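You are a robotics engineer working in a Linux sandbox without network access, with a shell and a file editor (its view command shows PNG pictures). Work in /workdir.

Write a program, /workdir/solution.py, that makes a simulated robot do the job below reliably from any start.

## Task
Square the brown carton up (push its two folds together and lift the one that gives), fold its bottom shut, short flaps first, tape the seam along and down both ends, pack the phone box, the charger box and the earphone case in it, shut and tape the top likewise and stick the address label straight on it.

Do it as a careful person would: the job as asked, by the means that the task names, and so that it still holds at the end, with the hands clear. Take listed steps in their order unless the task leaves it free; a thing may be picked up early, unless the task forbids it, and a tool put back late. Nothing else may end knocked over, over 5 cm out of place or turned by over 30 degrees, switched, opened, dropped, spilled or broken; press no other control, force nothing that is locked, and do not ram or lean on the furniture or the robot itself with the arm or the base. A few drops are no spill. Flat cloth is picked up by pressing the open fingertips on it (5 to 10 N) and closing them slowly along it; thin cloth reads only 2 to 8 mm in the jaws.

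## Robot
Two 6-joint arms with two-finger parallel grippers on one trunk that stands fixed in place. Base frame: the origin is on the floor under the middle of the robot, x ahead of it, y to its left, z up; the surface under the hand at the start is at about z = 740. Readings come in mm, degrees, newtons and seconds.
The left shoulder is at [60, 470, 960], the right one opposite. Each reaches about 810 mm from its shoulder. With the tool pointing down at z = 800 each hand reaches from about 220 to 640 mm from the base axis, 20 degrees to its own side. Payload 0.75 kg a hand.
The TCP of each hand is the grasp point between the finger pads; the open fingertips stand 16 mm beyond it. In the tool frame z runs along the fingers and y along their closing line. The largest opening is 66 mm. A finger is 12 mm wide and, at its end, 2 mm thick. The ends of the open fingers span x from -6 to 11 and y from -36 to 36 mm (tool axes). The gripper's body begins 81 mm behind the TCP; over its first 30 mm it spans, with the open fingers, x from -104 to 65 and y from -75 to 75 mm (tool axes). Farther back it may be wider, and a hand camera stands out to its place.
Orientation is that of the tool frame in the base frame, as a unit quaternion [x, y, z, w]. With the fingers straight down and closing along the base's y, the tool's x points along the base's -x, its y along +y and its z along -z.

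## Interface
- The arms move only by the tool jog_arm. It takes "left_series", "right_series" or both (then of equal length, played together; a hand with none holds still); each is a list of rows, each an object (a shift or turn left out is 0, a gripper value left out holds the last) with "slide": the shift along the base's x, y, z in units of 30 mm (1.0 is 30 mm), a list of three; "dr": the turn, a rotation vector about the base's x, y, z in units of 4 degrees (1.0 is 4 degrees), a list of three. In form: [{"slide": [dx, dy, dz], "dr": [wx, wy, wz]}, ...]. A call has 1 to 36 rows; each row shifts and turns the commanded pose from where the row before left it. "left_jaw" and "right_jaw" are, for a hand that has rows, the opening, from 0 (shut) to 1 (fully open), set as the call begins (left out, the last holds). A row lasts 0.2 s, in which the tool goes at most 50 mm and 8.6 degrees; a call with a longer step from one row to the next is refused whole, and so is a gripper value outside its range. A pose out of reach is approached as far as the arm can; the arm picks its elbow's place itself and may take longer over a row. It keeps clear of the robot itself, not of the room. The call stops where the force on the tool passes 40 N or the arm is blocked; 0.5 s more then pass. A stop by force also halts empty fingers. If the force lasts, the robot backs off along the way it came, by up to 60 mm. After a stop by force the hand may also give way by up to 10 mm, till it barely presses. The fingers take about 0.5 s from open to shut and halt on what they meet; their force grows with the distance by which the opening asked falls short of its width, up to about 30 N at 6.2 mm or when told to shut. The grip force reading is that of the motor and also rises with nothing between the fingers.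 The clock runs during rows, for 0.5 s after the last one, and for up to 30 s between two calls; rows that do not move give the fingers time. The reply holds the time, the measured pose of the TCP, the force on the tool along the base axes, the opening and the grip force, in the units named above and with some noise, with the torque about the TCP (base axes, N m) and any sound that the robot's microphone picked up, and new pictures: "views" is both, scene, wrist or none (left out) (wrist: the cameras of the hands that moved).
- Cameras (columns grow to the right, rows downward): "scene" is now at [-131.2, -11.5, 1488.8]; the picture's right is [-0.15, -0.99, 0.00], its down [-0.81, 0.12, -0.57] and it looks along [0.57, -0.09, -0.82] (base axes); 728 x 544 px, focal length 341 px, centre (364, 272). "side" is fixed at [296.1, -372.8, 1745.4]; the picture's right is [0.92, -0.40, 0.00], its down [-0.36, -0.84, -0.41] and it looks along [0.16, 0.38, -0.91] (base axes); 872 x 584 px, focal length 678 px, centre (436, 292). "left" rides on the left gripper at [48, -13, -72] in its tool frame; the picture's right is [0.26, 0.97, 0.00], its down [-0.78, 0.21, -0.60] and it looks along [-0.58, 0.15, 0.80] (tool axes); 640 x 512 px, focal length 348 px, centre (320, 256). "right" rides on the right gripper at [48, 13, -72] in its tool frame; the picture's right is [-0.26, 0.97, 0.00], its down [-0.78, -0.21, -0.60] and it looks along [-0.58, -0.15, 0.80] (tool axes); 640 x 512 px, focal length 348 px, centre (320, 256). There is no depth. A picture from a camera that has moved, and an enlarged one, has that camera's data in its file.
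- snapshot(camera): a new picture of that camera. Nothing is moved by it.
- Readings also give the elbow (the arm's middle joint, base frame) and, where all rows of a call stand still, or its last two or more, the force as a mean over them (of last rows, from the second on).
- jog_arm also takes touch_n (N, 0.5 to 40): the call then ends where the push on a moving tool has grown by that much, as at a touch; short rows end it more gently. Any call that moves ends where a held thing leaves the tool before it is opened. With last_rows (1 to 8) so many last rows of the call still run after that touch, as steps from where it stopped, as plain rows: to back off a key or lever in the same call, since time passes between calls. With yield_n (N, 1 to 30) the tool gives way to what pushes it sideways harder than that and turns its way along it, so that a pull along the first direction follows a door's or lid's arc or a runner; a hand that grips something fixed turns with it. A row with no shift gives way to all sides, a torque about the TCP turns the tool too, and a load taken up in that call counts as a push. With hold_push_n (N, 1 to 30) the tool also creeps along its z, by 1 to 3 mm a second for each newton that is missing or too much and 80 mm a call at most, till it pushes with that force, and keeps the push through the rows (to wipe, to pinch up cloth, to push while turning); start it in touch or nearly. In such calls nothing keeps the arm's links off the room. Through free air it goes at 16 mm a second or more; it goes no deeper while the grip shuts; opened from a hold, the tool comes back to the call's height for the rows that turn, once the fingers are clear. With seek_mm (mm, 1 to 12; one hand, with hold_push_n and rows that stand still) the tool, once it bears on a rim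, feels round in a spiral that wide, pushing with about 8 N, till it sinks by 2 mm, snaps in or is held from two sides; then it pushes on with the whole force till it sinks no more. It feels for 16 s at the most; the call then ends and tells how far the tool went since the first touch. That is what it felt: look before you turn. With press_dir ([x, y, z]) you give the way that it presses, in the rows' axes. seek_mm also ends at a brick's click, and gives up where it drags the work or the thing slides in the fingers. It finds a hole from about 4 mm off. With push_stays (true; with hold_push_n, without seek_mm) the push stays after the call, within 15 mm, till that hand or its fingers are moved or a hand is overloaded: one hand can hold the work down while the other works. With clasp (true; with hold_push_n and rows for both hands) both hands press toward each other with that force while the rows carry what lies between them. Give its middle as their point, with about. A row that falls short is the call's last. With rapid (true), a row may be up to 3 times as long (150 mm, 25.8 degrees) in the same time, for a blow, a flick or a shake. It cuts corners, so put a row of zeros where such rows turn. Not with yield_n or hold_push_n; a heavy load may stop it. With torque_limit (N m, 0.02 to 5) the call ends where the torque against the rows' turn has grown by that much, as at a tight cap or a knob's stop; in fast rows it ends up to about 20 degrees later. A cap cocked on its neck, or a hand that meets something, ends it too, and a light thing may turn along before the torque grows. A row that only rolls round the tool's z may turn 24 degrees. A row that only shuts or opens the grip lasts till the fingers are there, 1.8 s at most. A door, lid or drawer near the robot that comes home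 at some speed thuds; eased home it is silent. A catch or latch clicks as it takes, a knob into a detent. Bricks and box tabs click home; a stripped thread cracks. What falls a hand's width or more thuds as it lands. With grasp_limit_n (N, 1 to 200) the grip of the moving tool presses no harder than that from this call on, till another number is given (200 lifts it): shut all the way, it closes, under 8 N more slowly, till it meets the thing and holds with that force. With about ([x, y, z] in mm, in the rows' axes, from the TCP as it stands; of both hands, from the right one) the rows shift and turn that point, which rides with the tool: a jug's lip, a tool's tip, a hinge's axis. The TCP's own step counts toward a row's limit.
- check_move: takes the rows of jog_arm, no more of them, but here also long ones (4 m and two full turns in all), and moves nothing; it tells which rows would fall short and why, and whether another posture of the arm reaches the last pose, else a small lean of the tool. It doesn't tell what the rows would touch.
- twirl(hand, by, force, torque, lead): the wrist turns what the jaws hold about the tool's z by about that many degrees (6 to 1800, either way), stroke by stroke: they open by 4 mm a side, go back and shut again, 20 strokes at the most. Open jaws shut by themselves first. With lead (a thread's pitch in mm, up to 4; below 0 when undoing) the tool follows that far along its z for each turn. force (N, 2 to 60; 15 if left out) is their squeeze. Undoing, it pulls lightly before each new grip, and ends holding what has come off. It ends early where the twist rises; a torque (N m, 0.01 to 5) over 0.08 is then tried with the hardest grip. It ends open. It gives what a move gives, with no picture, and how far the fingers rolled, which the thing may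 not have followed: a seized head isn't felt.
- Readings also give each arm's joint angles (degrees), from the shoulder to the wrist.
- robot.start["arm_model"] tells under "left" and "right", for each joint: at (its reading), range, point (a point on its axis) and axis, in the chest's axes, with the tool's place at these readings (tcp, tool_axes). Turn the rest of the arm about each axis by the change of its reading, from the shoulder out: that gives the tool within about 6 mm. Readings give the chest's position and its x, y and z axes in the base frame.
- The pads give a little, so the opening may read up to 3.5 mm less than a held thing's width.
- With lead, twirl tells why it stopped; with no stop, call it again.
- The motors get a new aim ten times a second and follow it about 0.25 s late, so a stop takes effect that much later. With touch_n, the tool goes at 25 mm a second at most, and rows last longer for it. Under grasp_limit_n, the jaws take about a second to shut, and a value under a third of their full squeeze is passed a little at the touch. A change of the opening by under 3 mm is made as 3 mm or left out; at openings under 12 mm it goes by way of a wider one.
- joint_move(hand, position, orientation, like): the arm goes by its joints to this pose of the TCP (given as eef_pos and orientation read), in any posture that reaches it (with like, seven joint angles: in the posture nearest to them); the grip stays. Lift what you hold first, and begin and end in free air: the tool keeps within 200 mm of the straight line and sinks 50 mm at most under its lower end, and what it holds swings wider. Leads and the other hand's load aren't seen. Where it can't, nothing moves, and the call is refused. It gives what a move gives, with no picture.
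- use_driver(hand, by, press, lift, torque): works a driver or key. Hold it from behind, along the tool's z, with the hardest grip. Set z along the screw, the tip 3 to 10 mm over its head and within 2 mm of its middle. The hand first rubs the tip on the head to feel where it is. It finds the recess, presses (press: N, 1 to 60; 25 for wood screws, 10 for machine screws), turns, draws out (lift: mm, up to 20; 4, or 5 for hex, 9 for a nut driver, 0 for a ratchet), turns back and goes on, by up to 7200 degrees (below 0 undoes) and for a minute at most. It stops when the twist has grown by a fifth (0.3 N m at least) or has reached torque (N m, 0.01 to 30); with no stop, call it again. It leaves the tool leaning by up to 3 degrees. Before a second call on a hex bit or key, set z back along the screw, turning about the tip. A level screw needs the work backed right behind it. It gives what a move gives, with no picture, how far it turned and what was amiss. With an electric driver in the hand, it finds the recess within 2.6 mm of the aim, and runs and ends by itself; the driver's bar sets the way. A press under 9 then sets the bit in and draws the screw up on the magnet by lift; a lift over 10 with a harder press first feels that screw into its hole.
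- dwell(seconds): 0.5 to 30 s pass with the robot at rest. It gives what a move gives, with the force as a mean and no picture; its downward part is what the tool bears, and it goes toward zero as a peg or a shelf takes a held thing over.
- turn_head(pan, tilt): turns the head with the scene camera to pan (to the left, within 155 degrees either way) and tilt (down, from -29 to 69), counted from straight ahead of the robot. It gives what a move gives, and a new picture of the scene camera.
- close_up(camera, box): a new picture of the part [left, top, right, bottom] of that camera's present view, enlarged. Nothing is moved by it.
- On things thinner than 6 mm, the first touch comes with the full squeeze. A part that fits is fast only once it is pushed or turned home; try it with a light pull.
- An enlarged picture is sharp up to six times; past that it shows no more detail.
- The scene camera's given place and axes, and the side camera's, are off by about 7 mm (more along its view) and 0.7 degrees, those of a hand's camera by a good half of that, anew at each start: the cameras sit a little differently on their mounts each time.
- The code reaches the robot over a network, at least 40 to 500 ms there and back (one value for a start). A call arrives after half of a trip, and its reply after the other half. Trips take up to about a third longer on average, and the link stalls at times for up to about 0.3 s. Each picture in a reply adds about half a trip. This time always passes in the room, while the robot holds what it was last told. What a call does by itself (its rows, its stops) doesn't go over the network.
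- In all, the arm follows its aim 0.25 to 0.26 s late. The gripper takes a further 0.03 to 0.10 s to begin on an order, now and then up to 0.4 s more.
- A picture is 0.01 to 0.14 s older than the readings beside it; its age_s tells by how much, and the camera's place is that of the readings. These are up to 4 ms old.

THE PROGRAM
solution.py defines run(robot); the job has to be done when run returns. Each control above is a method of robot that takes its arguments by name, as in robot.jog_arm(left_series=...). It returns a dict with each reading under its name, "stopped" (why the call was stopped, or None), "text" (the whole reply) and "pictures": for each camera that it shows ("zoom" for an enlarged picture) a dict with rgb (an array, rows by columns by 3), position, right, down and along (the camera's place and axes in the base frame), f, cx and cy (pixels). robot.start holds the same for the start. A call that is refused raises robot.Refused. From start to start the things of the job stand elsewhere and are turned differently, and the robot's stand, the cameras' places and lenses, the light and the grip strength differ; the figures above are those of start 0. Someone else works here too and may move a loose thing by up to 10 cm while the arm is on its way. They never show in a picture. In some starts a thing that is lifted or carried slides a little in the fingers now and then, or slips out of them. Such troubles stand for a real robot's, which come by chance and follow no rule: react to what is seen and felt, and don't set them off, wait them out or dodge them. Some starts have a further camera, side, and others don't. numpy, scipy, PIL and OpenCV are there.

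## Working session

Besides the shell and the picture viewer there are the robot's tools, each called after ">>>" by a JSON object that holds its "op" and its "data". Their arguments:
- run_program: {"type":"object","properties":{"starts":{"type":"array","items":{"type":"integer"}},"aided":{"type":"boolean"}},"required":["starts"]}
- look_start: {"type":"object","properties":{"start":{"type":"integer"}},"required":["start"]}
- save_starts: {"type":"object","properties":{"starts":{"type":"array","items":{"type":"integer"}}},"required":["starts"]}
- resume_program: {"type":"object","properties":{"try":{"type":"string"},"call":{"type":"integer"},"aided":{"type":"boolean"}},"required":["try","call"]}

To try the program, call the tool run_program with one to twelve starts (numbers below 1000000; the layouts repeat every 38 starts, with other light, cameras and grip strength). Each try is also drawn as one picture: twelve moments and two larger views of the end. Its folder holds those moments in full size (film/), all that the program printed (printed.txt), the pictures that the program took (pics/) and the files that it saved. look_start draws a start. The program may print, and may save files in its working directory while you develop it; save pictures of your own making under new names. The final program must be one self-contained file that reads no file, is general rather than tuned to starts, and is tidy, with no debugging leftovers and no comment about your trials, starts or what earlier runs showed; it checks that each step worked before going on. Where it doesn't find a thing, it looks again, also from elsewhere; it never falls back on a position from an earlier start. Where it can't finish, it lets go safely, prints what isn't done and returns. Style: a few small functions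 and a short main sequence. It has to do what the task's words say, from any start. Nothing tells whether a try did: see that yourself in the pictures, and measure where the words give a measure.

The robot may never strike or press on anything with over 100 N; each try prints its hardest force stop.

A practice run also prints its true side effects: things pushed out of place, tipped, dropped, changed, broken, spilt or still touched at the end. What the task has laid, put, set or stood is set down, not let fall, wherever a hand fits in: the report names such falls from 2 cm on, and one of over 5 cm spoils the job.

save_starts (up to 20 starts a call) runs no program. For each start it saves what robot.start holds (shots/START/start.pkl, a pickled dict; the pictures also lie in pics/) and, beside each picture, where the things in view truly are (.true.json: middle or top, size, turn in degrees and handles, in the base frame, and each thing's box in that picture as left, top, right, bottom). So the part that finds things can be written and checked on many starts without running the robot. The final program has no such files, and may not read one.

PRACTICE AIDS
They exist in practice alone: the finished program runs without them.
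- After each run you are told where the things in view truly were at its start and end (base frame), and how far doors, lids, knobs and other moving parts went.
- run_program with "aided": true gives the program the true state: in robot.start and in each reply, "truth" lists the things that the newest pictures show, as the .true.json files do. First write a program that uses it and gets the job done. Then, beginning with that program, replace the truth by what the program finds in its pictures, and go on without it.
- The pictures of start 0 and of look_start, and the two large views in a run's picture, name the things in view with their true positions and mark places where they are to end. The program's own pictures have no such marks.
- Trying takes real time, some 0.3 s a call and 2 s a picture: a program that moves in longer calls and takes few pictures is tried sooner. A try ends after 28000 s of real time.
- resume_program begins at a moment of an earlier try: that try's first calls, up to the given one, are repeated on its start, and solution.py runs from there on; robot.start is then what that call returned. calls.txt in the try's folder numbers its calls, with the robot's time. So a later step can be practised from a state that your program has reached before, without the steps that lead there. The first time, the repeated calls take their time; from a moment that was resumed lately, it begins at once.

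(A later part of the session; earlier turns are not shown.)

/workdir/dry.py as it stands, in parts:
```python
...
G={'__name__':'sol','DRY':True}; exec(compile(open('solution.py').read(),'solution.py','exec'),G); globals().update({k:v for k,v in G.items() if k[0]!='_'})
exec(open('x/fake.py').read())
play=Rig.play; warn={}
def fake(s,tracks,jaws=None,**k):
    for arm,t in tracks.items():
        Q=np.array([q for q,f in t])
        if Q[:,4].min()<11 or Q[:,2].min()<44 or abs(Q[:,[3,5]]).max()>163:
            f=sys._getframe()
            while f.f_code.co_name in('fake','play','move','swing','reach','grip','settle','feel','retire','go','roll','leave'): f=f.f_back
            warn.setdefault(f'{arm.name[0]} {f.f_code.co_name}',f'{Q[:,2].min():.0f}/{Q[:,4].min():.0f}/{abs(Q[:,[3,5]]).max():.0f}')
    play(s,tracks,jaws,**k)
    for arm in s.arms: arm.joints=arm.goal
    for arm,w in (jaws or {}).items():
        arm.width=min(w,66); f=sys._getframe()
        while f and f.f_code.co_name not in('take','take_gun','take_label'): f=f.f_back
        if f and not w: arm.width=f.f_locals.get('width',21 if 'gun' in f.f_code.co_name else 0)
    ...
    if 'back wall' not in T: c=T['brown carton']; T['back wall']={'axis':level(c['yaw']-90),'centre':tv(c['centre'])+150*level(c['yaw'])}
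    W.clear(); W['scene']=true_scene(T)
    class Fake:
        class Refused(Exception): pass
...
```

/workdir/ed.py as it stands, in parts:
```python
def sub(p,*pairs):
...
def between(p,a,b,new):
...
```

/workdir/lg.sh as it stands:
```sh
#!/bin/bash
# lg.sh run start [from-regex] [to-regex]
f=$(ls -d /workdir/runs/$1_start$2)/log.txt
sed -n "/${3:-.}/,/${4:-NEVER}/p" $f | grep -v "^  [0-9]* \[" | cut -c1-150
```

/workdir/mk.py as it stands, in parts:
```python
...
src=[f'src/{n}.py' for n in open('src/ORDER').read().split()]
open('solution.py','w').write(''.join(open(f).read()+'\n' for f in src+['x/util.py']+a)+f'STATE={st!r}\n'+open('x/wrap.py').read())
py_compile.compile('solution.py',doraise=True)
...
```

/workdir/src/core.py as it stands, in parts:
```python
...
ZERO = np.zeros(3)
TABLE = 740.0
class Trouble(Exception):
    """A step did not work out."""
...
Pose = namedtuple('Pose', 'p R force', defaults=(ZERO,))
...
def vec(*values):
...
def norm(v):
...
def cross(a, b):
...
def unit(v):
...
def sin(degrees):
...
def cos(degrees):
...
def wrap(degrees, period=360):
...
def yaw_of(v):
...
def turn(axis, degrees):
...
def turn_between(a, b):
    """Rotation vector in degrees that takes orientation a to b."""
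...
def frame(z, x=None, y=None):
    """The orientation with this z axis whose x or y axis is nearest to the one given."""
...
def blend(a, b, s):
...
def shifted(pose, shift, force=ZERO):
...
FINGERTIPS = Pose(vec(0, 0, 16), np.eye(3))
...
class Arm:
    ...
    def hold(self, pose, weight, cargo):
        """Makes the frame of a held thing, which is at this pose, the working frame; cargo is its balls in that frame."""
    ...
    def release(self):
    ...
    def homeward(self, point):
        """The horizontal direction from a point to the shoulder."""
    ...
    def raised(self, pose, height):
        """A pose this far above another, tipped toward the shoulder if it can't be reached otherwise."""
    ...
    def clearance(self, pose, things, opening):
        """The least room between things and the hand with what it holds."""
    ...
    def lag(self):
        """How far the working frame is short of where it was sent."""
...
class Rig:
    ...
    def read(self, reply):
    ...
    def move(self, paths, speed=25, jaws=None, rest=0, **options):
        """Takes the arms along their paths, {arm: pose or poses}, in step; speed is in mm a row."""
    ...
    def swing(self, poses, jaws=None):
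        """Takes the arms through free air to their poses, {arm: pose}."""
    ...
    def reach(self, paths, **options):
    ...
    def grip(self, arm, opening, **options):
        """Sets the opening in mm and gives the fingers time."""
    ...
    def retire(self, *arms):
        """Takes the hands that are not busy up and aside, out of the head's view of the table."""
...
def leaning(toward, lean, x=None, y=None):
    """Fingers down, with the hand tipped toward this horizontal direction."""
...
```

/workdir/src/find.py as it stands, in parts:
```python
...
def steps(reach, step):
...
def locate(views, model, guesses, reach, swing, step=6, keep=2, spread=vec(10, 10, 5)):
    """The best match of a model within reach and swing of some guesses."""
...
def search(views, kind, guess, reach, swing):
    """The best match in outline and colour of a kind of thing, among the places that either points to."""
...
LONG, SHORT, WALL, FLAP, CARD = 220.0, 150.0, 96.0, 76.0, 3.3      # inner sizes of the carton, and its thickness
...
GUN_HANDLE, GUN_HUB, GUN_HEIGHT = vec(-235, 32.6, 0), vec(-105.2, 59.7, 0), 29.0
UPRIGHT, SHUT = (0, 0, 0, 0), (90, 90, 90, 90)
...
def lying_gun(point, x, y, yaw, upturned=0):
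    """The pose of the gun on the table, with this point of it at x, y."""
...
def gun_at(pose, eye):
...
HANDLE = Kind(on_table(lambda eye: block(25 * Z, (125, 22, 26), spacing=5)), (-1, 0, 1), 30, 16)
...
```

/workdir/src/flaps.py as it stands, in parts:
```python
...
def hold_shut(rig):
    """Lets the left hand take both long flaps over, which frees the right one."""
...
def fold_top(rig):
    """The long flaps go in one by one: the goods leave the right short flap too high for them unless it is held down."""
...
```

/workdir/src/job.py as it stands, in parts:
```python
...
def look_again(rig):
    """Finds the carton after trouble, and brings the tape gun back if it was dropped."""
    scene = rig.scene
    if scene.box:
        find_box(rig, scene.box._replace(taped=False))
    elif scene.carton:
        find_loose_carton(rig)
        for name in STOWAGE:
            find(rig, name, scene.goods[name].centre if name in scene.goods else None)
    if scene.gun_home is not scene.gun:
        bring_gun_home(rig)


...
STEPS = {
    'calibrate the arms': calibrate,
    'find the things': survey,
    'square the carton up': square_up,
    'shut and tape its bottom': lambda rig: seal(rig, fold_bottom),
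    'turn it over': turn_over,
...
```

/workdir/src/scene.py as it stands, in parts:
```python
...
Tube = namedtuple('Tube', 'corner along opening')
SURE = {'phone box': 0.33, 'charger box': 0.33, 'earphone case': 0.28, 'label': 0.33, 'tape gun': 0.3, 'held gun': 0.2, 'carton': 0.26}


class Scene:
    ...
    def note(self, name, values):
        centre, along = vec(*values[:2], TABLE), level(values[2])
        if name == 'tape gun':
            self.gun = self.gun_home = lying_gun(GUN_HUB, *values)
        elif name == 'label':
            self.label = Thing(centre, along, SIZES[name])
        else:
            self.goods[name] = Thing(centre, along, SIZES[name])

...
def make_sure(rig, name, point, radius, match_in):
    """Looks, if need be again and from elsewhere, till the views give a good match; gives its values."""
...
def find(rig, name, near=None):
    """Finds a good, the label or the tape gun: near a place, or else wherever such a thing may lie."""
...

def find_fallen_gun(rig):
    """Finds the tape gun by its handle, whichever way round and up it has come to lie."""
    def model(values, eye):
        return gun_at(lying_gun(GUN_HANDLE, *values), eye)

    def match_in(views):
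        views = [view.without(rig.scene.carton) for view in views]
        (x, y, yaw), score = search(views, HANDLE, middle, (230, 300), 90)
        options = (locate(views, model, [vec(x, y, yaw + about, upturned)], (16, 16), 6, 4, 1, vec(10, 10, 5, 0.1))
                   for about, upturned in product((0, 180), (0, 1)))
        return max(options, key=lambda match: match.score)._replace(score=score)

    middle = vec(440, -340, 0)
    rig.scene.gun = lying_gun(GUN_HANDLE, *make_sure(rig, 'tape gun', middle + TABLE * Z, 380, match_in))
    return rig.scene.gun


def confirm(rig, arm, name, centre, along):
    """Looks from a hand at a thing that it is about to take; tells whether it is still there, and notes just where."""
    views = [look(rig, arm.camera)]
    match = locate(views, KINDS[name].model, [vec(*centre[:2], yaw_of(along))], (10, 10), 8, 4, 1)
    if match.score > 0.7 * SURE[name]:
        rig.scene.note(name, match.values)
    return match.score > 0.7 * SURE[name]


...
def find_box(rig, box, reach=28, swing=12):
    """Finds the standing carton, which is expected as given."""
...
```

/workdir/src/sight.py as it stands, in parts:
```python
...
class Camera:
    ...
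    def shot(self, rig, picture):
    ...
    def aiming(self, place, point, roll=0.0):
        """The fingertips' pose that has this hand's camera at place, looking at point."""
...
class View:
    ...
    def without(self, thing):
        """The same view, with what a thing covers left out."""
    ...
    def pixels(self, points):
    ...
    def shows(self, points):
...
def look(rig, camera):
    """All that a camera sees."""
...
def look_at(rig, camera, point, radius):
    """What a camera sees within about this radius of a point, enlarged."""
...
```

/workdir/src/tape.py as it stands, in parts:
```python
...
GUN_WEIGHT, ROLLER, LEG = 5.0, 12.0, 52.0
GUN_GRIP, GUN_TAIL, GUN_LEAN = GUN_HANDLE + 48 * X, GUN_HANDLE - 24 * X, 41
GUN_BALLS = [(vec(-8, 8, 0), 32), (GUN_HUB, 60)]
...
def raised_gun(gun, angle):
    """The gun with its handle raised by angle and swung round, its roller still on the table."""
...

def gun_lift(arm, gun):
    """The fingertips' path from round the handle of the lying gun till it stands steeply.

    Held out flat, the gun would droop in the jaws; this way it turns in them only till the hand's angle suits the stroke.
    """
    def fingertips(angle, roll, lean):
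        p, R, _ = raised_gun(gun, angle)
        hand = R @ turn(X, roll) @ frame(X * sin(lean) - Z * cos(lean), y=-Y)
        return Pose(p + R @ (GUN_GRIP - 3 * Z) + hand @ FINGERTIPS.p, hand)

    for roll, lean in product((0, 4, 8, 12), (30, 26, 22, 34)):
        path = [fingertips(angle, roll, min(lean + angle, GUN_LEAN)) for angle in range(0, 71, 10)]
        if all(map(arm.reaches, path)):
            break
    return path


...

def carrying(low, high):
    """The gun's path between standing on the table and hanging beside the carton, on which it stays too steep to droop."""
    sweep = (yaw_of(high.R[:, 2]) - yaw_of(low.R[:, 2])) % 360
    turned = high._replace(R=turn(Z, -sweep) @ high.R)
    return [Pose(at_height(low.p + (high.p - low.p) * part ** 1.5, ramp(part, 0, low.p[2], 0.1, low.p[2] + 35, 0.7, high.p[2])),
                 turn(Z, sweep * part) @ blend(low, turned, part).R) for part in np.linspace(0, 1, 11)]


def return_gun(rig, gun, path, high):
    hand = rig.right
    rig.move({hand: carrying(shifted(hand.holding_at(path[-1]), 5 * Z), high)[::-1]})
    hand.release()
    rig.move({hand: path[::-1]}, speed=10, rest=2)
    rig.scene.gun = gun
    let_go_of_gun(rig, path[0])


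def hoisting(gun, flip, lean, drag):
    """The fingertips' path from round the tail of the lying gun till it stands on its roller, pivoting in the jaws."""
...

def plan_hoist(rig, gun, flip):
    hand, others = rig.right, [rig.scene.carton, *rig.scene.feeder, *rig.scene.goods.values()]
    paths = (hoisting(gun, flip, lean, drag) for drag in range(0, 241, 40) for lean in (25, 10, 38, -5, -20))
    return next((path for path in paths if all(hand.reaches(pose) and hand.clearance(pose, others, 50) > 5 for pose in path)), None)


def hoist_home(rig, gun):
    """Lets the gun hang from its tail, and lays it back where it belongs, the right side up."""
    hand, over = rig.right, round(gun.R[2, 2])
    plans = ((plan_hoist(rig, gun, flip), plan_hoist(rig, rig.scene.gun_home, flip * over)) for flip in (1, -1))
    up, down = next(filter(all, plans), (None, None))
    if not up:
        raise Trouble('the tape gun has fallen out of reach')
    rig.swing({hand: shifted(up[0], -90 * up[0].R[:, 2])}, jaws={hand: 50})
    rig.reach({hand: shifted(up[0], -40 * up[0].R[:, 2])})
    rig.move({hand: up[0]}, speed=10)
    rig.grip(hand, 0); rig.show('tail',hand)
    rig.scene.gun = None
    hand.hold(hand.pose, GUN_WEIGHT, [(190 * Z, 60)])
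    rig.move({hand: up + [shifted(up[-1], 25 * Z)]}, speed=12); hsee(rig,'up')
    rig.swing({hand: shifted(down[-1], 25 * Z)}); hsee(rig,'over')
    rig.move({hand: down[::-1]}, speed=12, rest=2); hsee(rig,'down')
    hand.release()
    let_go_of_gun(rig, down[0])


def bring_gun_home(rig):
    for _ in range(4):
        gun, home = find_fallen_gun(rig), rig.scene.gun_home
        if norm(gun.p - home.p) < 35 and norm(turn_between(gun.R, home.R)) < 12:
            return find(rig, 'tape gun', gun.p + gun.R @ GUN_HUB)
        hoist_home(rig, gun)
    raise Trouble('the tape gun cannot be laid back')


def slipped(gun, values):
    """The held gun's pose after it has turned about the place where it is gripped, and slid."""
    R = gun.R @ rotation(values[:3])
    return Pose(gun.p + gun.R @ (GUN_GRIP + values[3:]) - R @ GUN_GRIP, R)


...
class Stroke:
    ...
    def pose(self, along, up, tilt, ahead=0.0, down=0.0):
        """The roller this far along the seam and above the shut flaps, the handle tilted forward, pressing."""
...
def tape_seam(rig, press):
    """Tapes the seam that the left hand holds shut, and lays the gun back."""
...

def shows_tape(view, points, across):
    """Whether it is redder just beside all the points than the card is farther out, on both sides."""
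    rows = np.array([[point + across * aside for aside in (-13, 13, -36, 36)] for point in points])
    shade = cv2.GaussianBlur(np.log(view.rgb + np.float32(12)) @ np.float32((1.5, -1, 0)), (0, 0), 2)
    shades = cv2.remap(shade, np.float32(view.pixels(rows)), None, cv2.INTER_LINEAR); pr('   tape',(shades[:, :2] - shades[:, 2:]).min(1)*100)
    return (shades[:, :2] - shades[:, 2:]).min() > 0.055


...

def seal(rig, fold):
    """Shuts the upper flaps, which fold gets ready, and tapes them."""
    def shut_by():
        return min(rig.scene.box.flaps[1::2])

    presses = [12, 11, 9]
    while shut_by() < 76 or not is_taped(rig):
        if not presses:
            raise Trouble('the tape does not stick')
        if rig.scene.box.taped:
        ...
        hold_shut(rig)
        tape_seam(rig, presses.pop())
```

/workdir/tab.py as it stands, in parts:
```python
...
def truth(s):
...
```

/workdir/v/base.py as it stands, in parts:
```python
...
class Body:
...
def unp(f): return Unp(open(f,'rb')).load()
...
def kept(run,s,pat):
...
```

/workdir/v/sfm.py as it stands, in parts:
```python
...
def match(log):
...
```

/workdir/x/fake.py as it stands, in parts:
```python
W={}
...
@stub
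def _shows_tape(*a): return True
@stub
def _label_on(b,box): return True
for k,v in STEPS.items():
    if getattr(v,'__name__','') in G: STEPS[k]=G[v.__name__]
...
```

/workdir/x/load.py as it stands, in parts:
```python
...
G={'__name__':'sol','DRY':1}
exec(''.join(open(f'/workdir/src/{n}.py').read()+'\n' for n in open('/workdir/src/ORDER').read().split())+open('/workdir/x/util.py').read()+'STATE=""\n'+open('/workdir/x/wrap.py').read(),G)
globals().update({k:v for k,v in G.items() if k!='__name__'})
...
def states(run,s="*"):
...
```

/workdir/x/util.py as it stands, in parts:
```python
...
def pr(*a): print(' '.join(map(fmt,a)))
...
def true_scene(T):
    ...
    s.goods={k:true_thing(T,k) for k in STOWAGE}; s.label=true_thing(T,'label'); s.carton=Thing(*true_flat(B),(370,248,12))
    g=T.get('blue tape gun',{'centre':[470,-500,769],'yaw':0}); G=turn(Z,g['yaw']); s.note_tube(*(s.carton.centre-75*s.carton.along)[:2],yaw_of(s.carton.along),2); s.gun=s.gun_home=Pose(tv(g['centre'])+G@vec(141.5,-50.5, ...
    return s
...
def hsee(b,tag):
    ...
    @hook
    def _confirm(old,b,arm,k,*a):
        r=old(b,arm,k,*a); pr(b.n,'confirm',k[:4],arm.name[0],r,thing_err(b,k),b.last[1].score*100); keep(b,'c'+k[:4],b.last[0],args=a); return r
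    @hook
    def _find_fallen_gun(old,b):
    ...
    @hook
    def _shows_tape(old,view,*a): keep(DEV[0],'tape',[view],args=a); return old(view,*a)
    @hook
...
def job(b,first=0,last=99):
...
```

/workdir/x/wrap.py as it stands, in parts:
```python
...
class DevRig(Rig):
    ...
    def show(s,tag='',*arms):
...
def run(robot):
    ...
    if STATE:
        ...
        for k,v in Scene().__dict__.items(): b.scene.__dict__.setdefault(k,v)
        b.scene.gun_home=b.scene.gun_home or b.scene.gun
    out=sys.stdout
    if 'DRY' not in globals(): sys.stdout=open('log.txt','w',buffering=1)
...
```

```bash
cd /workdir; python3 - <<'E'
from ed import *
between('src/tape.py','def shows_tape','def seal','''def tape_marks(view, points, across):
    """By how much the colour just beside each of the points differs from that of the card farther out, on both sides."""
    rows = np.array([[point + across * aside for aside in (-13, 13, -36, 36)] for point in points])
    shades = cv2.GaussianBlur(np.log(view.rgb + np.float32(12)), (0, 0), 2)
    shades = cv2.remap(shades, np.float32(view.pixels(rows)), None, cv2.INTER_LINEAR)
    return np.linalg.norm(shades[:, :2] - shades[:, 2:], axis=-1).min(1) * view.shows(rows).all(1)


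def is_taped(rig):
    """Looks whether tape lies along the shut seam, where glare may hide it from one side, and down both ends."""
    box = find_box(rig, rig.scene.box._replace(flaps=SHUT, taped=True))
    seam, across = [box.top + box.along * x for x in steps(100, 13)], cross(Z, box.along)
    on_seam, on_ends = tape_marks(look_at(rig, rig.head, box.top, 150), seam, across), []
    for arm in rig.arms:
        end = box.top + box.along * arm.side * (LONG / 2 + CARD)
        rig.swing({arm: arm.camera.aiming(end + unit(box.along * arm.side + arm.homeward(end)) * 170 + 110 * Z, end - 25 * Z)}, jaws={arm: 66})
        view = look(rig, arm.camera)
        on_seam = np.maximum(on_seam, tape_marks(view, seam, across))
        on_ends.extend(tape_marks(view, [end - Z * depth for depth in (14, 23, 32)], across))
        rig.retire(arm)
    pr('   tape',on_seam.min()*100,np.array(on_ends)*100)
    return min(*on_seam, *on_ends) > 0.11


''')
sub('x/fake.py','def _shows_tape(*a): return True','def _tape_marks(v,p,a): return np.ones(len(p))')
sub('x/util.py','def _shows_tape(old,view,*a): keep','def _tape_marks(old,view,*a): keep')
sub('x/fake.py',"for k,v in STEPS.items():","G['pr']=lambda *a:None\nfor k,v in STEPS.items():")
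between('src/scene.py','def find_fallen_gun','def confirm','''def find_fallen_gun(rig):
    """Finds the tape gun where it belongs, or else by its handle, whichever way round and up it has come to lie."""
    def model(values, eye):
        return gun_at(lying_gun(GUN_HANDLE, *values), eye)

    def match_in(views):
        views = [view.without(rig.scene.carton) for view in views]
        x, y, yaw = search(views, HANDLE, middle, (230, 300), 90).values
        options = [(vec(x, y, yaw + about, upturned), 36, 8) for about, upturned in product((0, 180), (0, 1))] + [(at_home, 70, 35)]
        return max((locate(views, model, [guess], (reach, reach), swing, 5, 2, vec(10, 10, 5, 0.1)) for guess, reach, swing in options),
                   key=lambda match: match.score)

    home, middle = rig.scene.gun_home, vec(460, -370, 0)
    at_home = vec(*(home.p + home.R @ GUN_HANDLE)[:2], yaw_of(home.R[:, 0]), 0)
    rig.scene.gun = lying_gun(GUN_HANDLE, *make_sure(rig, 'fallen gun', middle + TABLE * Z, 400, match_in))
    return rig.scene.gun


''')
sub('src/scene.py',"'held gun': 0.2, ","'held gun': 0.2,\n        'fallen gun': 0.25, ")
E
cat > v/tp.py <<'E'
exec(open('/workdir/v/base.py').read())
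np.set_printoptions(linewidth=200,precision=0)
for run,ss in ((127,(5,3,12,19,28,35)),(125,(4,8,35))):
  for s in ss:
    o=[]
    for b,vs in kept(run,s,'*_tape'):
        if b.args is None: continue
        v=vs[0]
        if v.shot.camera.name=='scene': seam,across=b.args; m=[]
        m.append(tape_marks(v,seam,across))
        if len(m)==3: print(run,s,np.max(m,0)*100)
S=states(125,28)
cases=[(b,vs,b.args[0],127,3) for b,vs in kept(127,3,'*_fallen')]+[(b,[vs[0]],S[272]['scene'].carton,125,28) for b,vs in kept(125,28,'272_tape')]
np.set_printoptions(precision=2)
for b,vs,c,run,s in cases:
    b.scene.carton=c; b.scene.gun_home=states(run,s)[60 if s==28 else 66]['scene'].gun
    def ms(rig,name,p,r,f):
        t=time.time(); m=f(vs); print(m,round(time.time()-t)); return m.values
    G['make_sure']=ms; find_fallen_gun(b); g=b.T['blue tape gun']; print('   ',g['handles'],g['yaw'],g['tilt'])
E
python3 v/tp.py
```

```text
127 5 [54. 57. 56. 52. 50. 47. 41. 44. 46. 49. 52. 53. 56. 60. 62. 64. 66.]
127 3 [57. 71. 74. 73. 75. 75. 71. 71. 71. 72. 73. 73. 75. 78. 80. 80. 75.]
127 3 [61. 72. 73. 74. 75. 73. 72. 72. 72. 73. 72. 73. 76. 79. 80. 79. 76.]
127 12 [40. 42. 40. 42. 42. 39. 41. 39. 38. 37. 35. 32. 34. 33. 38. 42. 45.]
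127 19 [55. 42. 41. 38. 36. 34. 36. 38. 40. 45. 46. 52. 56. 61. 65. 67. 67.]
127 28 [60. 59. 56. 56. 54. 50. 48. 46. 49. 51. 52. 54. 57. 59. 60. 61. 64.]
127 28 [53. 55. 51. 49. 51. 50. 45. 42. 44. 42. 43. 41. 38. 57. 58. 60. 55.]
127 35 [71. 69. 69. 70. 71. 68. 64. 57. 59. 61. 60. 61. 63. 67. 68. 70. 67.]
127 35 [51. 72. 70. 69. 64. 41. 55. 57. 60. 62. 65. 67. 69. 70. 70. 73. 66.]
125 4 [55. 59. 58. 56. 53. 48. 46. 47. 49. 49. 50. 52. 56. 60. 65. 67. 60.]
125 4 [54. 54. 50. 50. 45. 50. 45. 45. 47. 48. 53. 57. 59. 61. 62. 64. 49.]
125 8 [53. 55. 54. 55. 52. 48. 44. 45. 45. 48. 47. 50. 51. 55. 55. 58. 46.]
125 8 [51. 53. 49. 51. 47. 48. 47. 42. 46. 41. 44. 53. 57. 56. 55. 55. 60.]
125 35 [63. 68. 71. 68. 70. 68. 64. 60. 58. 61. 62. 64. 67. 68. 71. 73. 73.]
Match(values=array([ 433.1 , -621.35,    7.11,    0.  ]), score=np.float64(0.4360382017284754)) 6
    [[434.0, -619.0, 769.0]] 8.0 0
Match(values=array([ 681.39, -273.64,  168.97,    1.  ]), score=np.float64(0.19874135835455098)) 6
    [[242.0, -623.0, 954.0]] 23.0 55
Match(values=array([ 677.72, -272.72,  166.21,    1.  ]), score=np.float64(0.1965447315882738)) 5
    [[242.0, -623.0, 954.0]] 23.0 55
Match(values=array([ 323.56, -305.23,   29.56,    1.  ]), score=np.float64(0.2852256916610691)) 6
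    [[323.0, -304.0, 761.0]] 29.0 176
```

```bash
cd /workdir; sed -i 's/return min(\*on_seam, \*on_ends) > 0.11/return min(*on_seam, *on_ends) > 0.16/' src/tape.py; cat tab.py | head -20; cat > tmp/guns.py <<'E'
exec(open('/workdir/v/base.py').read())
sys.path.insert(0,'/workdir'); from tab import truth
out={}
for n in range(38):
    T=truth(n); g=T.get('blue tape gun')
    if not g:
        for f in sorted(glob.glob(f'/workdir/runs/*_start{n}/cal.pkl')):
            g=g or unp(f)['T'].get('blue tape gun')
    if not g:
        for f in sorted(glob.glob(f'/workdir/runs/1[2-9]*_start{n}/state.pkl')):
            S=states(int(f.split('/')[-2][:3]),n); k=min((k for k in S if 'blue tape gun' in S[k]['T']),default=None)
            if k is not None and not g: g=S[k]['T']['blue tape gun']
    if g: out[n]=(*g['centre'][:2],g['yaw'])
print(out)
E
python3 tmp/guns.py 2>&1 | tail -3
```

```text
import json,glob,pickle,numpy as np
def truth(s):
    T={}
    for f in glob.glob(f'shots/{s}/pics/*.true.json'):
        for t in json.load(open(f))['things']: T[t['name']]=t
    return T
if __name__=='__main__':
  for s in range(38):
    T=truth(s)
    for n in ['blue tape gun','brown carton','dust brush']:
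        if n in T:
            t=dict(T[n]); t.pop('box',None); t.pop('name'); print(s,n,t)
    g=g or unp(f)['T'].get('blue tape gun')
           ~~~~~~^^^^^
TypeError: tuple indices must be integers or slices, not str
```

```bash
cd /workdir; sed -i '/cal.pkl/,+1d' tmp/guns.py; python3 - <<'E'
s=open('/workdir/tmp/guns.py').read().replace("    if not g:\n    if not g:","    if not g:")
open('/workdir/tmp/guns.py','w').write(s)
E
python3 tmp/guns.py 2>&1 | tail -3
```

```text
{0: (537.0, -454.0, 15.0), 1: (492.0, -474.0, -18.0), 2: (497.0, -474.0, -1.0), 3: (518.0, -563.0, -4.0), 4: (482.0, -461.0, 10.0), 5: (524.0, -527.0, 4.0), 8: (489.0, -585.0, -5.0), 12: (464.0, -493.0, 5.0), 16: (474.0, -463.0, 17.0), 19: (564.0, -493.0, 5.0), 25: (464.0, -543.0, 5.0), 27: (461.0, -437.0, 21.0), 28: (492.0, -484.0, 8.0), 29: (514.0, -543.0, 5.0), 32: (480.0, -426.0, 17.0), 35: (534.0, -552.0, -6.0)}
```

```bash
cd /workdir; cat > tmp/k2.py <<'E'
exec(open('/workdir/v/base.py').read())
b=Body(); R=b.right
def opts(gun):
    def fingertips(angle, roll, lean):
        p, M, _ = raised_gun(gun, angle)
        hand = M @ turn(X, roll) @ frame(X * sin(lean) - Z * cos(lean), y=-Y)
        return Pose(p + M @ (GUN_GRIP - 3 * Z) + hand @ FINGERTIPS.p, hand)
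    for roll, lean in product((0, 4, 8, 12,16), (30, 26, 22, 34,18,38)):
        path = [fingertips(angle, roll, min(lean + angle, GUN_LEAN)) for angle in range(0, 71, 10)]
        g=path[0]
        yield roll,lean,path,[shifted(g,-d*g.R[:,2]+u*Z) for d,u in ((25,0),(50,0),(70,15))]
for yaw in (-28,-14,0,14,28):
    print('yaw',yaw)
    for y in (-380,-430,-480,-530,-580,-620):
        o=[]
        for x in (400,430,460,490,520,550,580,610,640):
            gun=Pose(vec(x,y,769)+turn(Z,yaw)@vec(141.5,-50.5,0),turn(Z,yaw))
            r=next((f'{ro}/{le}' for ro,le,p,pre in opts(gun) if all(map(R.reaches,p+pre))),None)
            r0=next((f'{ro}/{le}' for ro,le,p,pre in opts(gun) if all(map(R.reaches,p))),None)
            o.append(f"{r or ('pre' if r0 else '--'):>6}")
        print(y,*o)
E
python3 tmp/k2.py
```

```text
yaw -28
-380     --     --     --     --     --     --     --     --     --
-430     --     --     --     --     --     --     --     --     --
-480     --     --     --     --     --     --     --     --     --
-530    pre     --     --     --     --     --     --     --     --
-580  16/30  16/30  16/26  16/18    pre     --     --     --     --
-620  12/30  12/30  12/18  12/18  16/26     --     --     --     --
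yaw -14
-380     --     --     --     --     --     --     --     --     --
-430     --     --     --     --     --     --     --     --     --
-480  16/30  16/30  16/30  16/22  16/22  16/22     --     --     --
-530  12/30  12/30  12/30  12/22  12/22  12/22     --     --     --
-580   4/34   4/38   4/18   8/22   8/22    pre     --     --     --
-620   0/34   0/38   0/18   4/22   4/22     --     --     --     --
yaw 0
-380  16/26  16/26  16/26  16/30  16/22    pre     --     --     --
-430  12/30  12/30  12/30  12/22  12/22  12/26     --     --     --
-480   4/38   4/38   4/38   4/18   8/22   4/22     --     --     --
-530   0/34   0/34   0/38   0/18   0/18   0/22     --     --     --
-580   0/30   0/30   0/30   0/22   0/22   0/26     --     --     --
-620   0/30   0/30   0/30   0/30   0/30     --     --     --     --
yaw 14
-380   8/30   8/30   4/38   4/18   4/22   4/22     --     --     --
-430   0/38   0/38   0/38   0/18   0/18   0/22     --     --     --
-480   0/30   0/30   0/30   0/34   0/22   0/26     --     --     --
-530   0/30   0/30   0/30   0/30   0/30   0/30     --     --     --
-580   0/30   0/30   0/30   0/30   0/30   0/30     --     --     --
-620   0/30   0/30   0/30   0/30   0/30   0/30     --     --     --
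yaw 28
-380   0/30   0/30   0/30   0/30   0/30   0/30     --     --     --
-430   0/30   0/30   0/30   0/30   0/30   0/30     --     --     --
-480   0/30   0/30   0/30   0/30   0/30   0/30     --     --     --
-530   0/30   0/30   0/30   0/30   0/30   0/30     --     --     --
-580   0/30   0/30   0/30   0/30   0/30   0/30     --     --     --
-620   0/30   0/30   0/30   0/30   0/30   0/30     --     --     --
```

```bash
cd /workdir; python3 - <<'E'
from ed import *
between('src/tape.py','def gun_lift','def carrying','''def on_handle(gun, lean, flip=1, roll=0):
    """The fingertips round the gun's handle, with the hand tipped back by lean."""
    R = gun.R @ turn(X, roll) @ frame(X * sin(lean) - Z * cos(lean), y=-Y * flip)
    return Pose(gun.p + gun.R @ (GUN_GRIP - 3 * Z) + R @ FINGERTIPS.p, R)


def backed_off(pose, distance):
    return shifted(pose, -distance * pose.R[:, 2])


def first_reachable(arm, paths):
    """The first of some paths that the arm can come in to and follow; None if there is none."""
    return next((path for path in paths if all(map(arm.reaches, [backed_off(path[0], 75), backed_off(path[0], 40), *path]))), None)


def gun_lift(arm, gun):
    """The fingertips' path from round the handle of the lying gun till it stands steeply, if the arm has one.

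    Held out flat, the gun would droop in the jaws; this way it turns in them only till the hand's angle suits the stroke.
    """
    return first_reachable(arm, ([on_handle(raised_gun(gun, angle), min(lean + angle, GUN_LEAN), roll=roll) for angle in range(0, 71, 10)]
                                 for roll, lean in product((0, 4), (30, 26, 22, 34))))


def grip_gun(rig, pose):
    """Shuts the right hand on the handle of the lying gun; tells whether it has it."""
    hand = rig.right
    rig.swing({hand: backed_off(pose, 75)}, jaws={hand: 60})
    rig.reach({hand: backed_off(pose, 40)})
    rig.reach({hand: pose}, speed=15)
    rig.grip(hand, 0); rig.show('gripped',hand)
    if abs(hand.width - 21) < 6:
        rig.scene.gun = None
        return True
    let_go_of_gun(rig, rig.scene.gun)
    return False


def let_go_of_gun(rig, gun):
    hand, rig.scene.gun = rig.right, gun
    hand.release()
    rig.grip(hand, 60)
    rig.move({hand: backed_off(hand.target, 75)})


def slide_gun(rig, goal):
    """Slides the lying gun along the table by its handle."""
    stops = [blend(rig.scene.gun, goal, part) for part in np.linspace(0, 1, 7)]
    path = first_reachable(rig.right, ([on_handle(stop, lean, flip) for stop in stops] for flip in (-1, 1) for lean in (10, 25, 40, -10)))
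    if not path:
        raise Trouble('the tape gun is out of reach')
    if grip_gun(rig, path[0]):
        rig.move({rig.right: path + [shifted(path[-1], ZERO, unit(path[-1].p - path[-2].p))]}, speed=10); hsee(rig,'slid')
        let_go_of_gun(rig, goal)


def handier(arm, gun):
    """The nearest way for the gun to lie from which the arm can well lift it."""
    def shifted_round(back, twist):
        return Pose(gun.p - back * X, turn(Z, twist) @ gun.R)

    for back, twist in sorted(product((0, 40, 80, 120), range(0, 50, 4)), key=lambda option: option[0] + 2 * option[1]):
        if gun_lift(arm, shifted_round(back, twist)) and gun_lift(arm, shifted_round(back - 10, twist - 5)):
            return shifted_round(back, twist)
    raise Trouble('the tape gun is out of reach')


def take_gun(rig):
    """Picks the tape gun up; gives how it lay, and the path along which it was raised."""
    hand, scene = rig.right, rig.scene
    for _ in range(6):
        hub = scene.gun.p + scene.gun.R @ GUN_HUB
        ahead = turn(Z, 28) @ -hand.homeward(hub)
        rig.swing({hand: hand.raised(Pose(hub + 28 * ahead, leaning(-ahead, 28, x=ahead)), 160)}, jaws={hand: 66})
        if confirm(rig, hand, 'tape gun', hub, scene.gun.R[:, 0]):
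            gun, path = scene.gun, gun_lift(hand, scene.gun)
            scene.gun_home = scene.gun_home or gun
            if not path:
                slide_gun(rig, handier(hand, gun))
            elif grip_gun(rig, path[0]):
                rig.move({hand: path}, speed=10)
                hand.hold(shifted(raised_gun(gun, 70), -hand.lag()), GUN_WEIGHT, GUN_BALLS)
                return gun, path
        find(rig, 'tape gun', hub)
    raise Trouble('the tape gun cannot be picked up')


''')
sub('src/tape.py','''    rig.move({hand: path[::-1]}, speed=10, rest=2)
    rig.scene.gun = gun
    let_go_of_gun(rig, path[0])
''','''    rig.move({hand: path[::-1]}, speed=10, rest=2)
    let_go_of_gun(rig, gun)
''')
between('src/tape.py','def plan_hoist','def slipped','''def plan_hoist(rig, gun, flip):
    hand, others = rig.right, [rig.scene.carton, *rig.scene.feeder, *rig.scene.goods.values()]
    paths = (hoisting(gun, flip, lean, drag) for drag in range(0, 241, 40) for lean in (25, 10, 38, -5, -20))
    return first_reachable(hand, (path for path in paths if all(hand.clearance(pose, others, 60) > 5 for pose in path)))


def hoist_gun(rig, goal):
    """Lets the gun hang from its tail, and lays it down again, the right side up."""
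    hand, gun = rig.right, rig.scene.gun
    plans = ((plan_hoist(rig, gun, flip), plan_hoist(rig, goal, flip * round(gun.R[2, 2]))) for flip in (1, -1))
    up, down = next(filter(all, plans), (None, None))
    if not up:
        raise Trouble('the tape gun has fallen out of reach')
    if grip_gun(rig, up[0]):
        hand.hold(hand.pose, GUN_WEIGHT, [(190 * Z, 60)])
        rig.move({hand: up + [shifted(up[-1], 25 * Z)]}, speed=12); hsee(rig,'up')
        rig.swing({hand: shifted(down[-1], 25 * Z)}); hsee(rig,'over')
        rig.move({hand: down[::-1]}, speed=12, rest=2); hsee(rig,'down')
        let_go_of_gun(rig, goal)


def bring_gun_home(rig):
    """Sees to it that the gun, if it was taken, lies as it did."""
    for _ in range(6):
        home = rig.scene.gun_home
        if not home:
            return
        gun = find_fallen_gun(rig)
        turned = norm(turn_between(gun.R, home.R))
        if norm(gun.p + gun.R @ GUN_HUB - home.p - home.R @ GUN_HUB) < 20 and turned < 10:
            rig.scene.gun_home = None
        else:
            (slide_gun if turned < 55 else hoist_gun)(rig, home)
    raise Trouble('the tape gun cannot be laid back')


''')
sub('src/tape.py',"        tape_seam(rig, presses.pop())\n","        tape_seam(rig, presses.pop())\n        bring_gun_home(rig)\n")
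sub('src/job.py','''    if scene.gun_home is not scene.gun:
        bring_gun_home(rig)
''','''    bring_gun_home(rig)
''')
sub('src/scene.py',"self.gun = self.gun_home = lying_gun","self.gun = lying_gun")
sub('x/wrap.py',"        b.scene.gun_home=b.scene.gun_home or b.scene.gun\n","        if b.scene.gun_home is b.scene.gun: b.scene.gun_home=None\n")
sub('x/util.py',"s.gun=s.gun_home=Pose","s.gun=Pose")
sub('x/fake.py',"@stub\ndef _confirm","@stub\ndef _find_fallen_gun(b): b.retire(); return b.scene.gun\n@stub\ndef _confirm")
sub('dry.py',"('take','take_gun','take_label')","('take','grip_gun','take_label')","    W.clear(); W['scene']=true_scene(T)\n","""    if 'GUN' in os.environ or 'blue tape gun' not in T:
        u=np.random.default_rng(n+int(os.environ.get('GUN',0))).uniform; T['blue tape gun']={'centre':[u(440,600),u(-590,-410),769],'yaw':u(-24,24)}; warn['gun']=np.round([*T['blue tape gun']['centre'][:2],T['blue tape gun']['yaw']])
    W.clear(); W['scene']=true_scene(T)
""")
E
./mk.py x/m1.py; GUN=100 ./dryall.sh "untidy|Trouble|Error|_gun"
```

```text
dry 25 ok 392 (r spread_long_flaps 101/36/163) (l views_of 41/95/15)
Trouble: the phone box is out of reach
dry 8 Trouble('the phone box is out of reach') pack_good:1484 < attempt:2210 < dev_trouble:2363 < attempt:2213 < job:2368 205 (gun [ 577. -476.  -18.]) (untidy [('phon', 'zone')]) (r spread_long_flaps 101/36/163)
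dry 26 ok 416 (gun [ 441. -420.  -21.]) (untidy [('phon', 'zone')]) (r spread_long_flaps 101/36/163) (l views_of 41/95/15)
done
```

```bash
cd /workdir; cat > x/top.py <<'E'
def main(b):
    if 'DRY' in globals(): return
    fold_top(b); hold_shut(b)
E
./mk.py 127_12:463 x/top.py
```

```text
dry 25 ok 463
runs/127_start12 463
```

>>> {"op": "resume_program", "data": {"try": "127_start12", "call": 463, "aided": true}}

```text
start 12: the program ran to its end; ended at 1230 s after 46 calls; force stops 0; side effects: post carton back top is still touched; post carton front top is still touched; picture: runs/128_start12/film.png
truly, at the start (base frame, mm): brown carton middle [430.0, -95.0, 742.0], turned -90.0 degrees; phone box middle [304.0, 194.0, 757.0], turned -86.0 degrees; brown carton inside top [388.0, -95.0, 818.0], turned -90.0 degrees; charger box middle [416.0, 84.0, 757.0], turned -28.0 degrees; earphone case middle [504.0, 57.0, 752.0], turned 77.0 degrees; address label middle [585.0, 130.0, 815.0], turned -90.0 degrees; brown carton left bottom flap middle [348.0, -60.0, 748.0], turned to 0.0 degrees (shut 90.0, open 0.0); brown carton front bottom flap middle [344.0, -95.0, 742.0], turned to 0.0 degrees (shut 90.0, open 0.0); brown carton left wall middle [430.0, -60.0, 748.0], turned to 2.0 degrees (shut 90.0, open 0.0); brown carton back bottom flap middle [344.0, -245.0, 751.0], turned to 0.0 degrees (shut 90.0, open 0.0); brown carton back wall middle [430.0, -245.0, 751.0], turned to 178.0 degrees (shut 90.0, open 0.0); brown carton left top flap middle [512.0, -60.0, 748.0], turned to 0.0 degrees (shut 90.0, open 0.0); brown carton front top flap middle [516.0, -95.0, 742.0], turned to 0.0 degrees (shut 90.0, open 0.0); brown carton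 back top flap middle [516.0, -245.0, 751.0], turned to 0.0 degrees (shut 90.0, open 0.0); label feeder middle [611.0, 130.0, 777.0], turned -90.0 degrees; yellow test lead middle [325.0, 386.0, 743.0]
truly, at the end (base frame, mm): brown carton middle [324.0, -160.0, 790.0], turned 138.0 degrees; phone box middle [421.0, -93.0, 764.0], turned -43.0 degrees; brown carton inside top [375.0, -103.0, 748.0], turned 138.0 degrees; charger box middle [360.0, -143.0, 763.0], turned 47.0 degrees; earphone case middle [397.0, -84.0, 793.0], turned 48.0 degrees; address label middle [585.0, 130.0, 815.0], turned -90.0 degrees; brown carton right top flap middle [318.0, -50.0, 831.0], turned to 95.3 degrees (shut 90.0, open 0.0); brown carton back top flap middle [396.0, -70.0, 838.0], turned to 90.4 degrees (shut 90.0, open 0.0); brown carton right wall middle [289.0, -26.0, 790.0], turned to 87.4 degrees (shut 90.0, open 0.0); brown carton front top flap middle [349.0, -132.0, 838.0], turned to 90.4 degrees (shut 90.0, open 0.0); brown carton back wall middle [421.0, -41.0, 790.0], turned to 92.6 degrees (shut 90.0, open 0.0); brown carton back bottom flap middle [396.0, -70.0, 742.0], turned to 90.0 degrees (shut 90.0, open 0.0); brown carton front bottom flap middle [349.0, -132.0, 742.0], turned to 90.0 degrees (shut 90.0, open 0.0); brown carton left top flap middle [427.0, -151.0, 833.0], turned to 91.1 degrees (shut 90.0, open 0.0); brown carton left bottom flap middle [427.0, -151.0, 745.0], turned to 89.7 degrees (shut 90.0, open 0.0); brown carton left wall middle [456.0, -175.0, 790.0], turned to 87.4 degrees (shut 90.0, open 0.0)
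truly, parts that move: brown carton left bottom flap turns from 90 (shut) to 0 (open) degrees: 0 at the start, 0 to 151.2 on the way, 89.7 at the end; brown carton front bottom flap turns from 90 (shut) to 0 (open) degrees: 0 at the start, -4.5 to 90.4 on the way, 90 at the end; brown carton left wall turns from 90 (shut) to 0 (open) degrees: 2 at the start, 2 to 133.3 on the way, 87.4 at the end; brown carton back bottom flap turns from 90 (shut) to 0 (open) degrees: 0 at the start, -17.7 to 90.5 on the way, 90 at the end; brown carton back wall turns from 90 (shut) to 0 (open) degrees: 178 at the start, 46.7 to 178 on the way, 92.6 at the end; brown carton left top flap turns from 90 (shut) to 0 (open) degrees: 0 at the start, -0.1 to 130.8 on the way, 91.1 at the end; brown carton front top flap turns from 90 (shut) to 0 (open) degrees: 0 at the start, -60.7 to 90.4 on the way, 90.4 at the end; brown carton back top flap turns from 90 (shut) to 0 (open) degrees: 0 at the start, -56.8 to 90.5 on the way, 90.4 at the end
  469 held [95 -30 116 -29] th 87 [371 -103] 139 r [-4 -2 3] 19
  475 bent [95 -30 117 46] th 87 [371 -103] 139 3 l [0 1 -2] 13 r [-4 -2 3] 19
480 box [372 -104] 138 3 [95 -30 77 13] 39 e [-1 0] 0 th 87 [0 0 -39 -2]
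  483 before [95 -30 117 16] th 87 [373 -104] 138 l [0 0 0] 5 r [-3 -2 3] 18
  484 39 [95 -30 117 36] th 87 [373 -104] 138 l [1 8 3] 10 r [-3 -2 3] 19
  485 64 [95 -30 117 68] th 88 [373 -104] 138 l [1 14 8] 16 r [-3 -2 3] 19
  486 90 [95 -30 117 90] th 88 [373 -104] 138 l [1 1 -2] 15 r [-3 -1 3] 18
  487 pressed [95 -30 117 90] th 88 [373 -104] 138 l [2 1 -1] 19 r [-3 -1 3] 19
491 box [372 -104] 138 3 [95 -30 90 89] 49 e [-1 0] 0 th 88 [0 0 -1 -1]
  494 before [95 -30 91 90] th 88 [373 -104] 138 l [3 2 -2] 19 r [0 -1 0] 7
  495 10 [95 5 91 90] th 88 [373 -104] 138 l [3 2 -2] 19 r [-1 4 -4] 10
  496 50 [95 44 91 90] th 88 [373 -104] 138 l [3 2 -2] 18 r [0 -4 5] 15
  497 90 [95 90 91 90] th 88 [373 -104] 138 l [3 2 -2] 19 r [0 -3 1] 12
  498 pressed [95 90 91 90] th 88 [373 -104] 138 l [3 2 -2] 18 r [1 -2 1] 18
500 box [373 -104] 138 3 [88 91 89 90] 52 e [0 0] 0 th 88 [-7 1 -3 0]
  506 across [95 90 91 90] th 87 [373 -104] 138 l [2 1 -2] 24 r [2 -2 1] 18
509 box [373 -104] 138 3 [91 91 88 91] 44 e [-1 0] 0 th 87 [-4 1 -3 0]
```

```bash
cd /workdir
./lg.sh 127 1 "== .*bottom" "RETRY" | tail -8; grep -n "" runs/127_start1/calls.txt | sed -n '238,250p' | cut -c1-80
cat > x/g1.py <<'E'
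def main(b):
    if 'DRY' in globals(): return
    tape_seam(b,9); bring_gun_home(b); print(is_taped(b))
E
```

```text
  235 66 [95 66 92 64] th 87 [372 -111] 135 l [7 23 3] 10 r [2 -4 6] 14
  236 90 [95 90 92 90] th 87 [372 -111] 135 l [-2 -4 1] 12 r [1 1 0] 13
238 box [373 -111] 135 -2 [88 91 101 91] 47 e [0 0] 0 th 87 [-7 1 9 0]
  243 across [95 90 92 90] th 87 [369 -114] 135 l [-1 0 2] 25 r [2 1 0] 12
246 box [369 -113] 135 -2 [86 89 96 91] 38 e [0 1] 0 th 87 [-9 -1 4 0]
249 confirm tape r True [3 0 0] 30
Trouble: the right hand cannot reach [ 405. -479.  848.]
RETRY 249 the right hand cannot reach [ 405. -479.  848.] solve:207 < route:336 < swing:351 < take_gun:1734 < tape_seam:1936 < seal:1989
238:238 680.6 s close_up
239:239 684.8 s jog_arm
240:240 686.3 s jog_arm
241:241 690.0 s jog_arm
242:242 691.1 s jog_arm
243:243 694.0 s jog_arm
244:244 696.1 s jog_arm
245:245 700.6 s jog_arm
246:246 701.0 s close_up
247:247 711.3 s jog_arm
248:248 712.6 s jog_arm
249:249 713.1 s snapshot
250:250 717.0 s jog_arm
```

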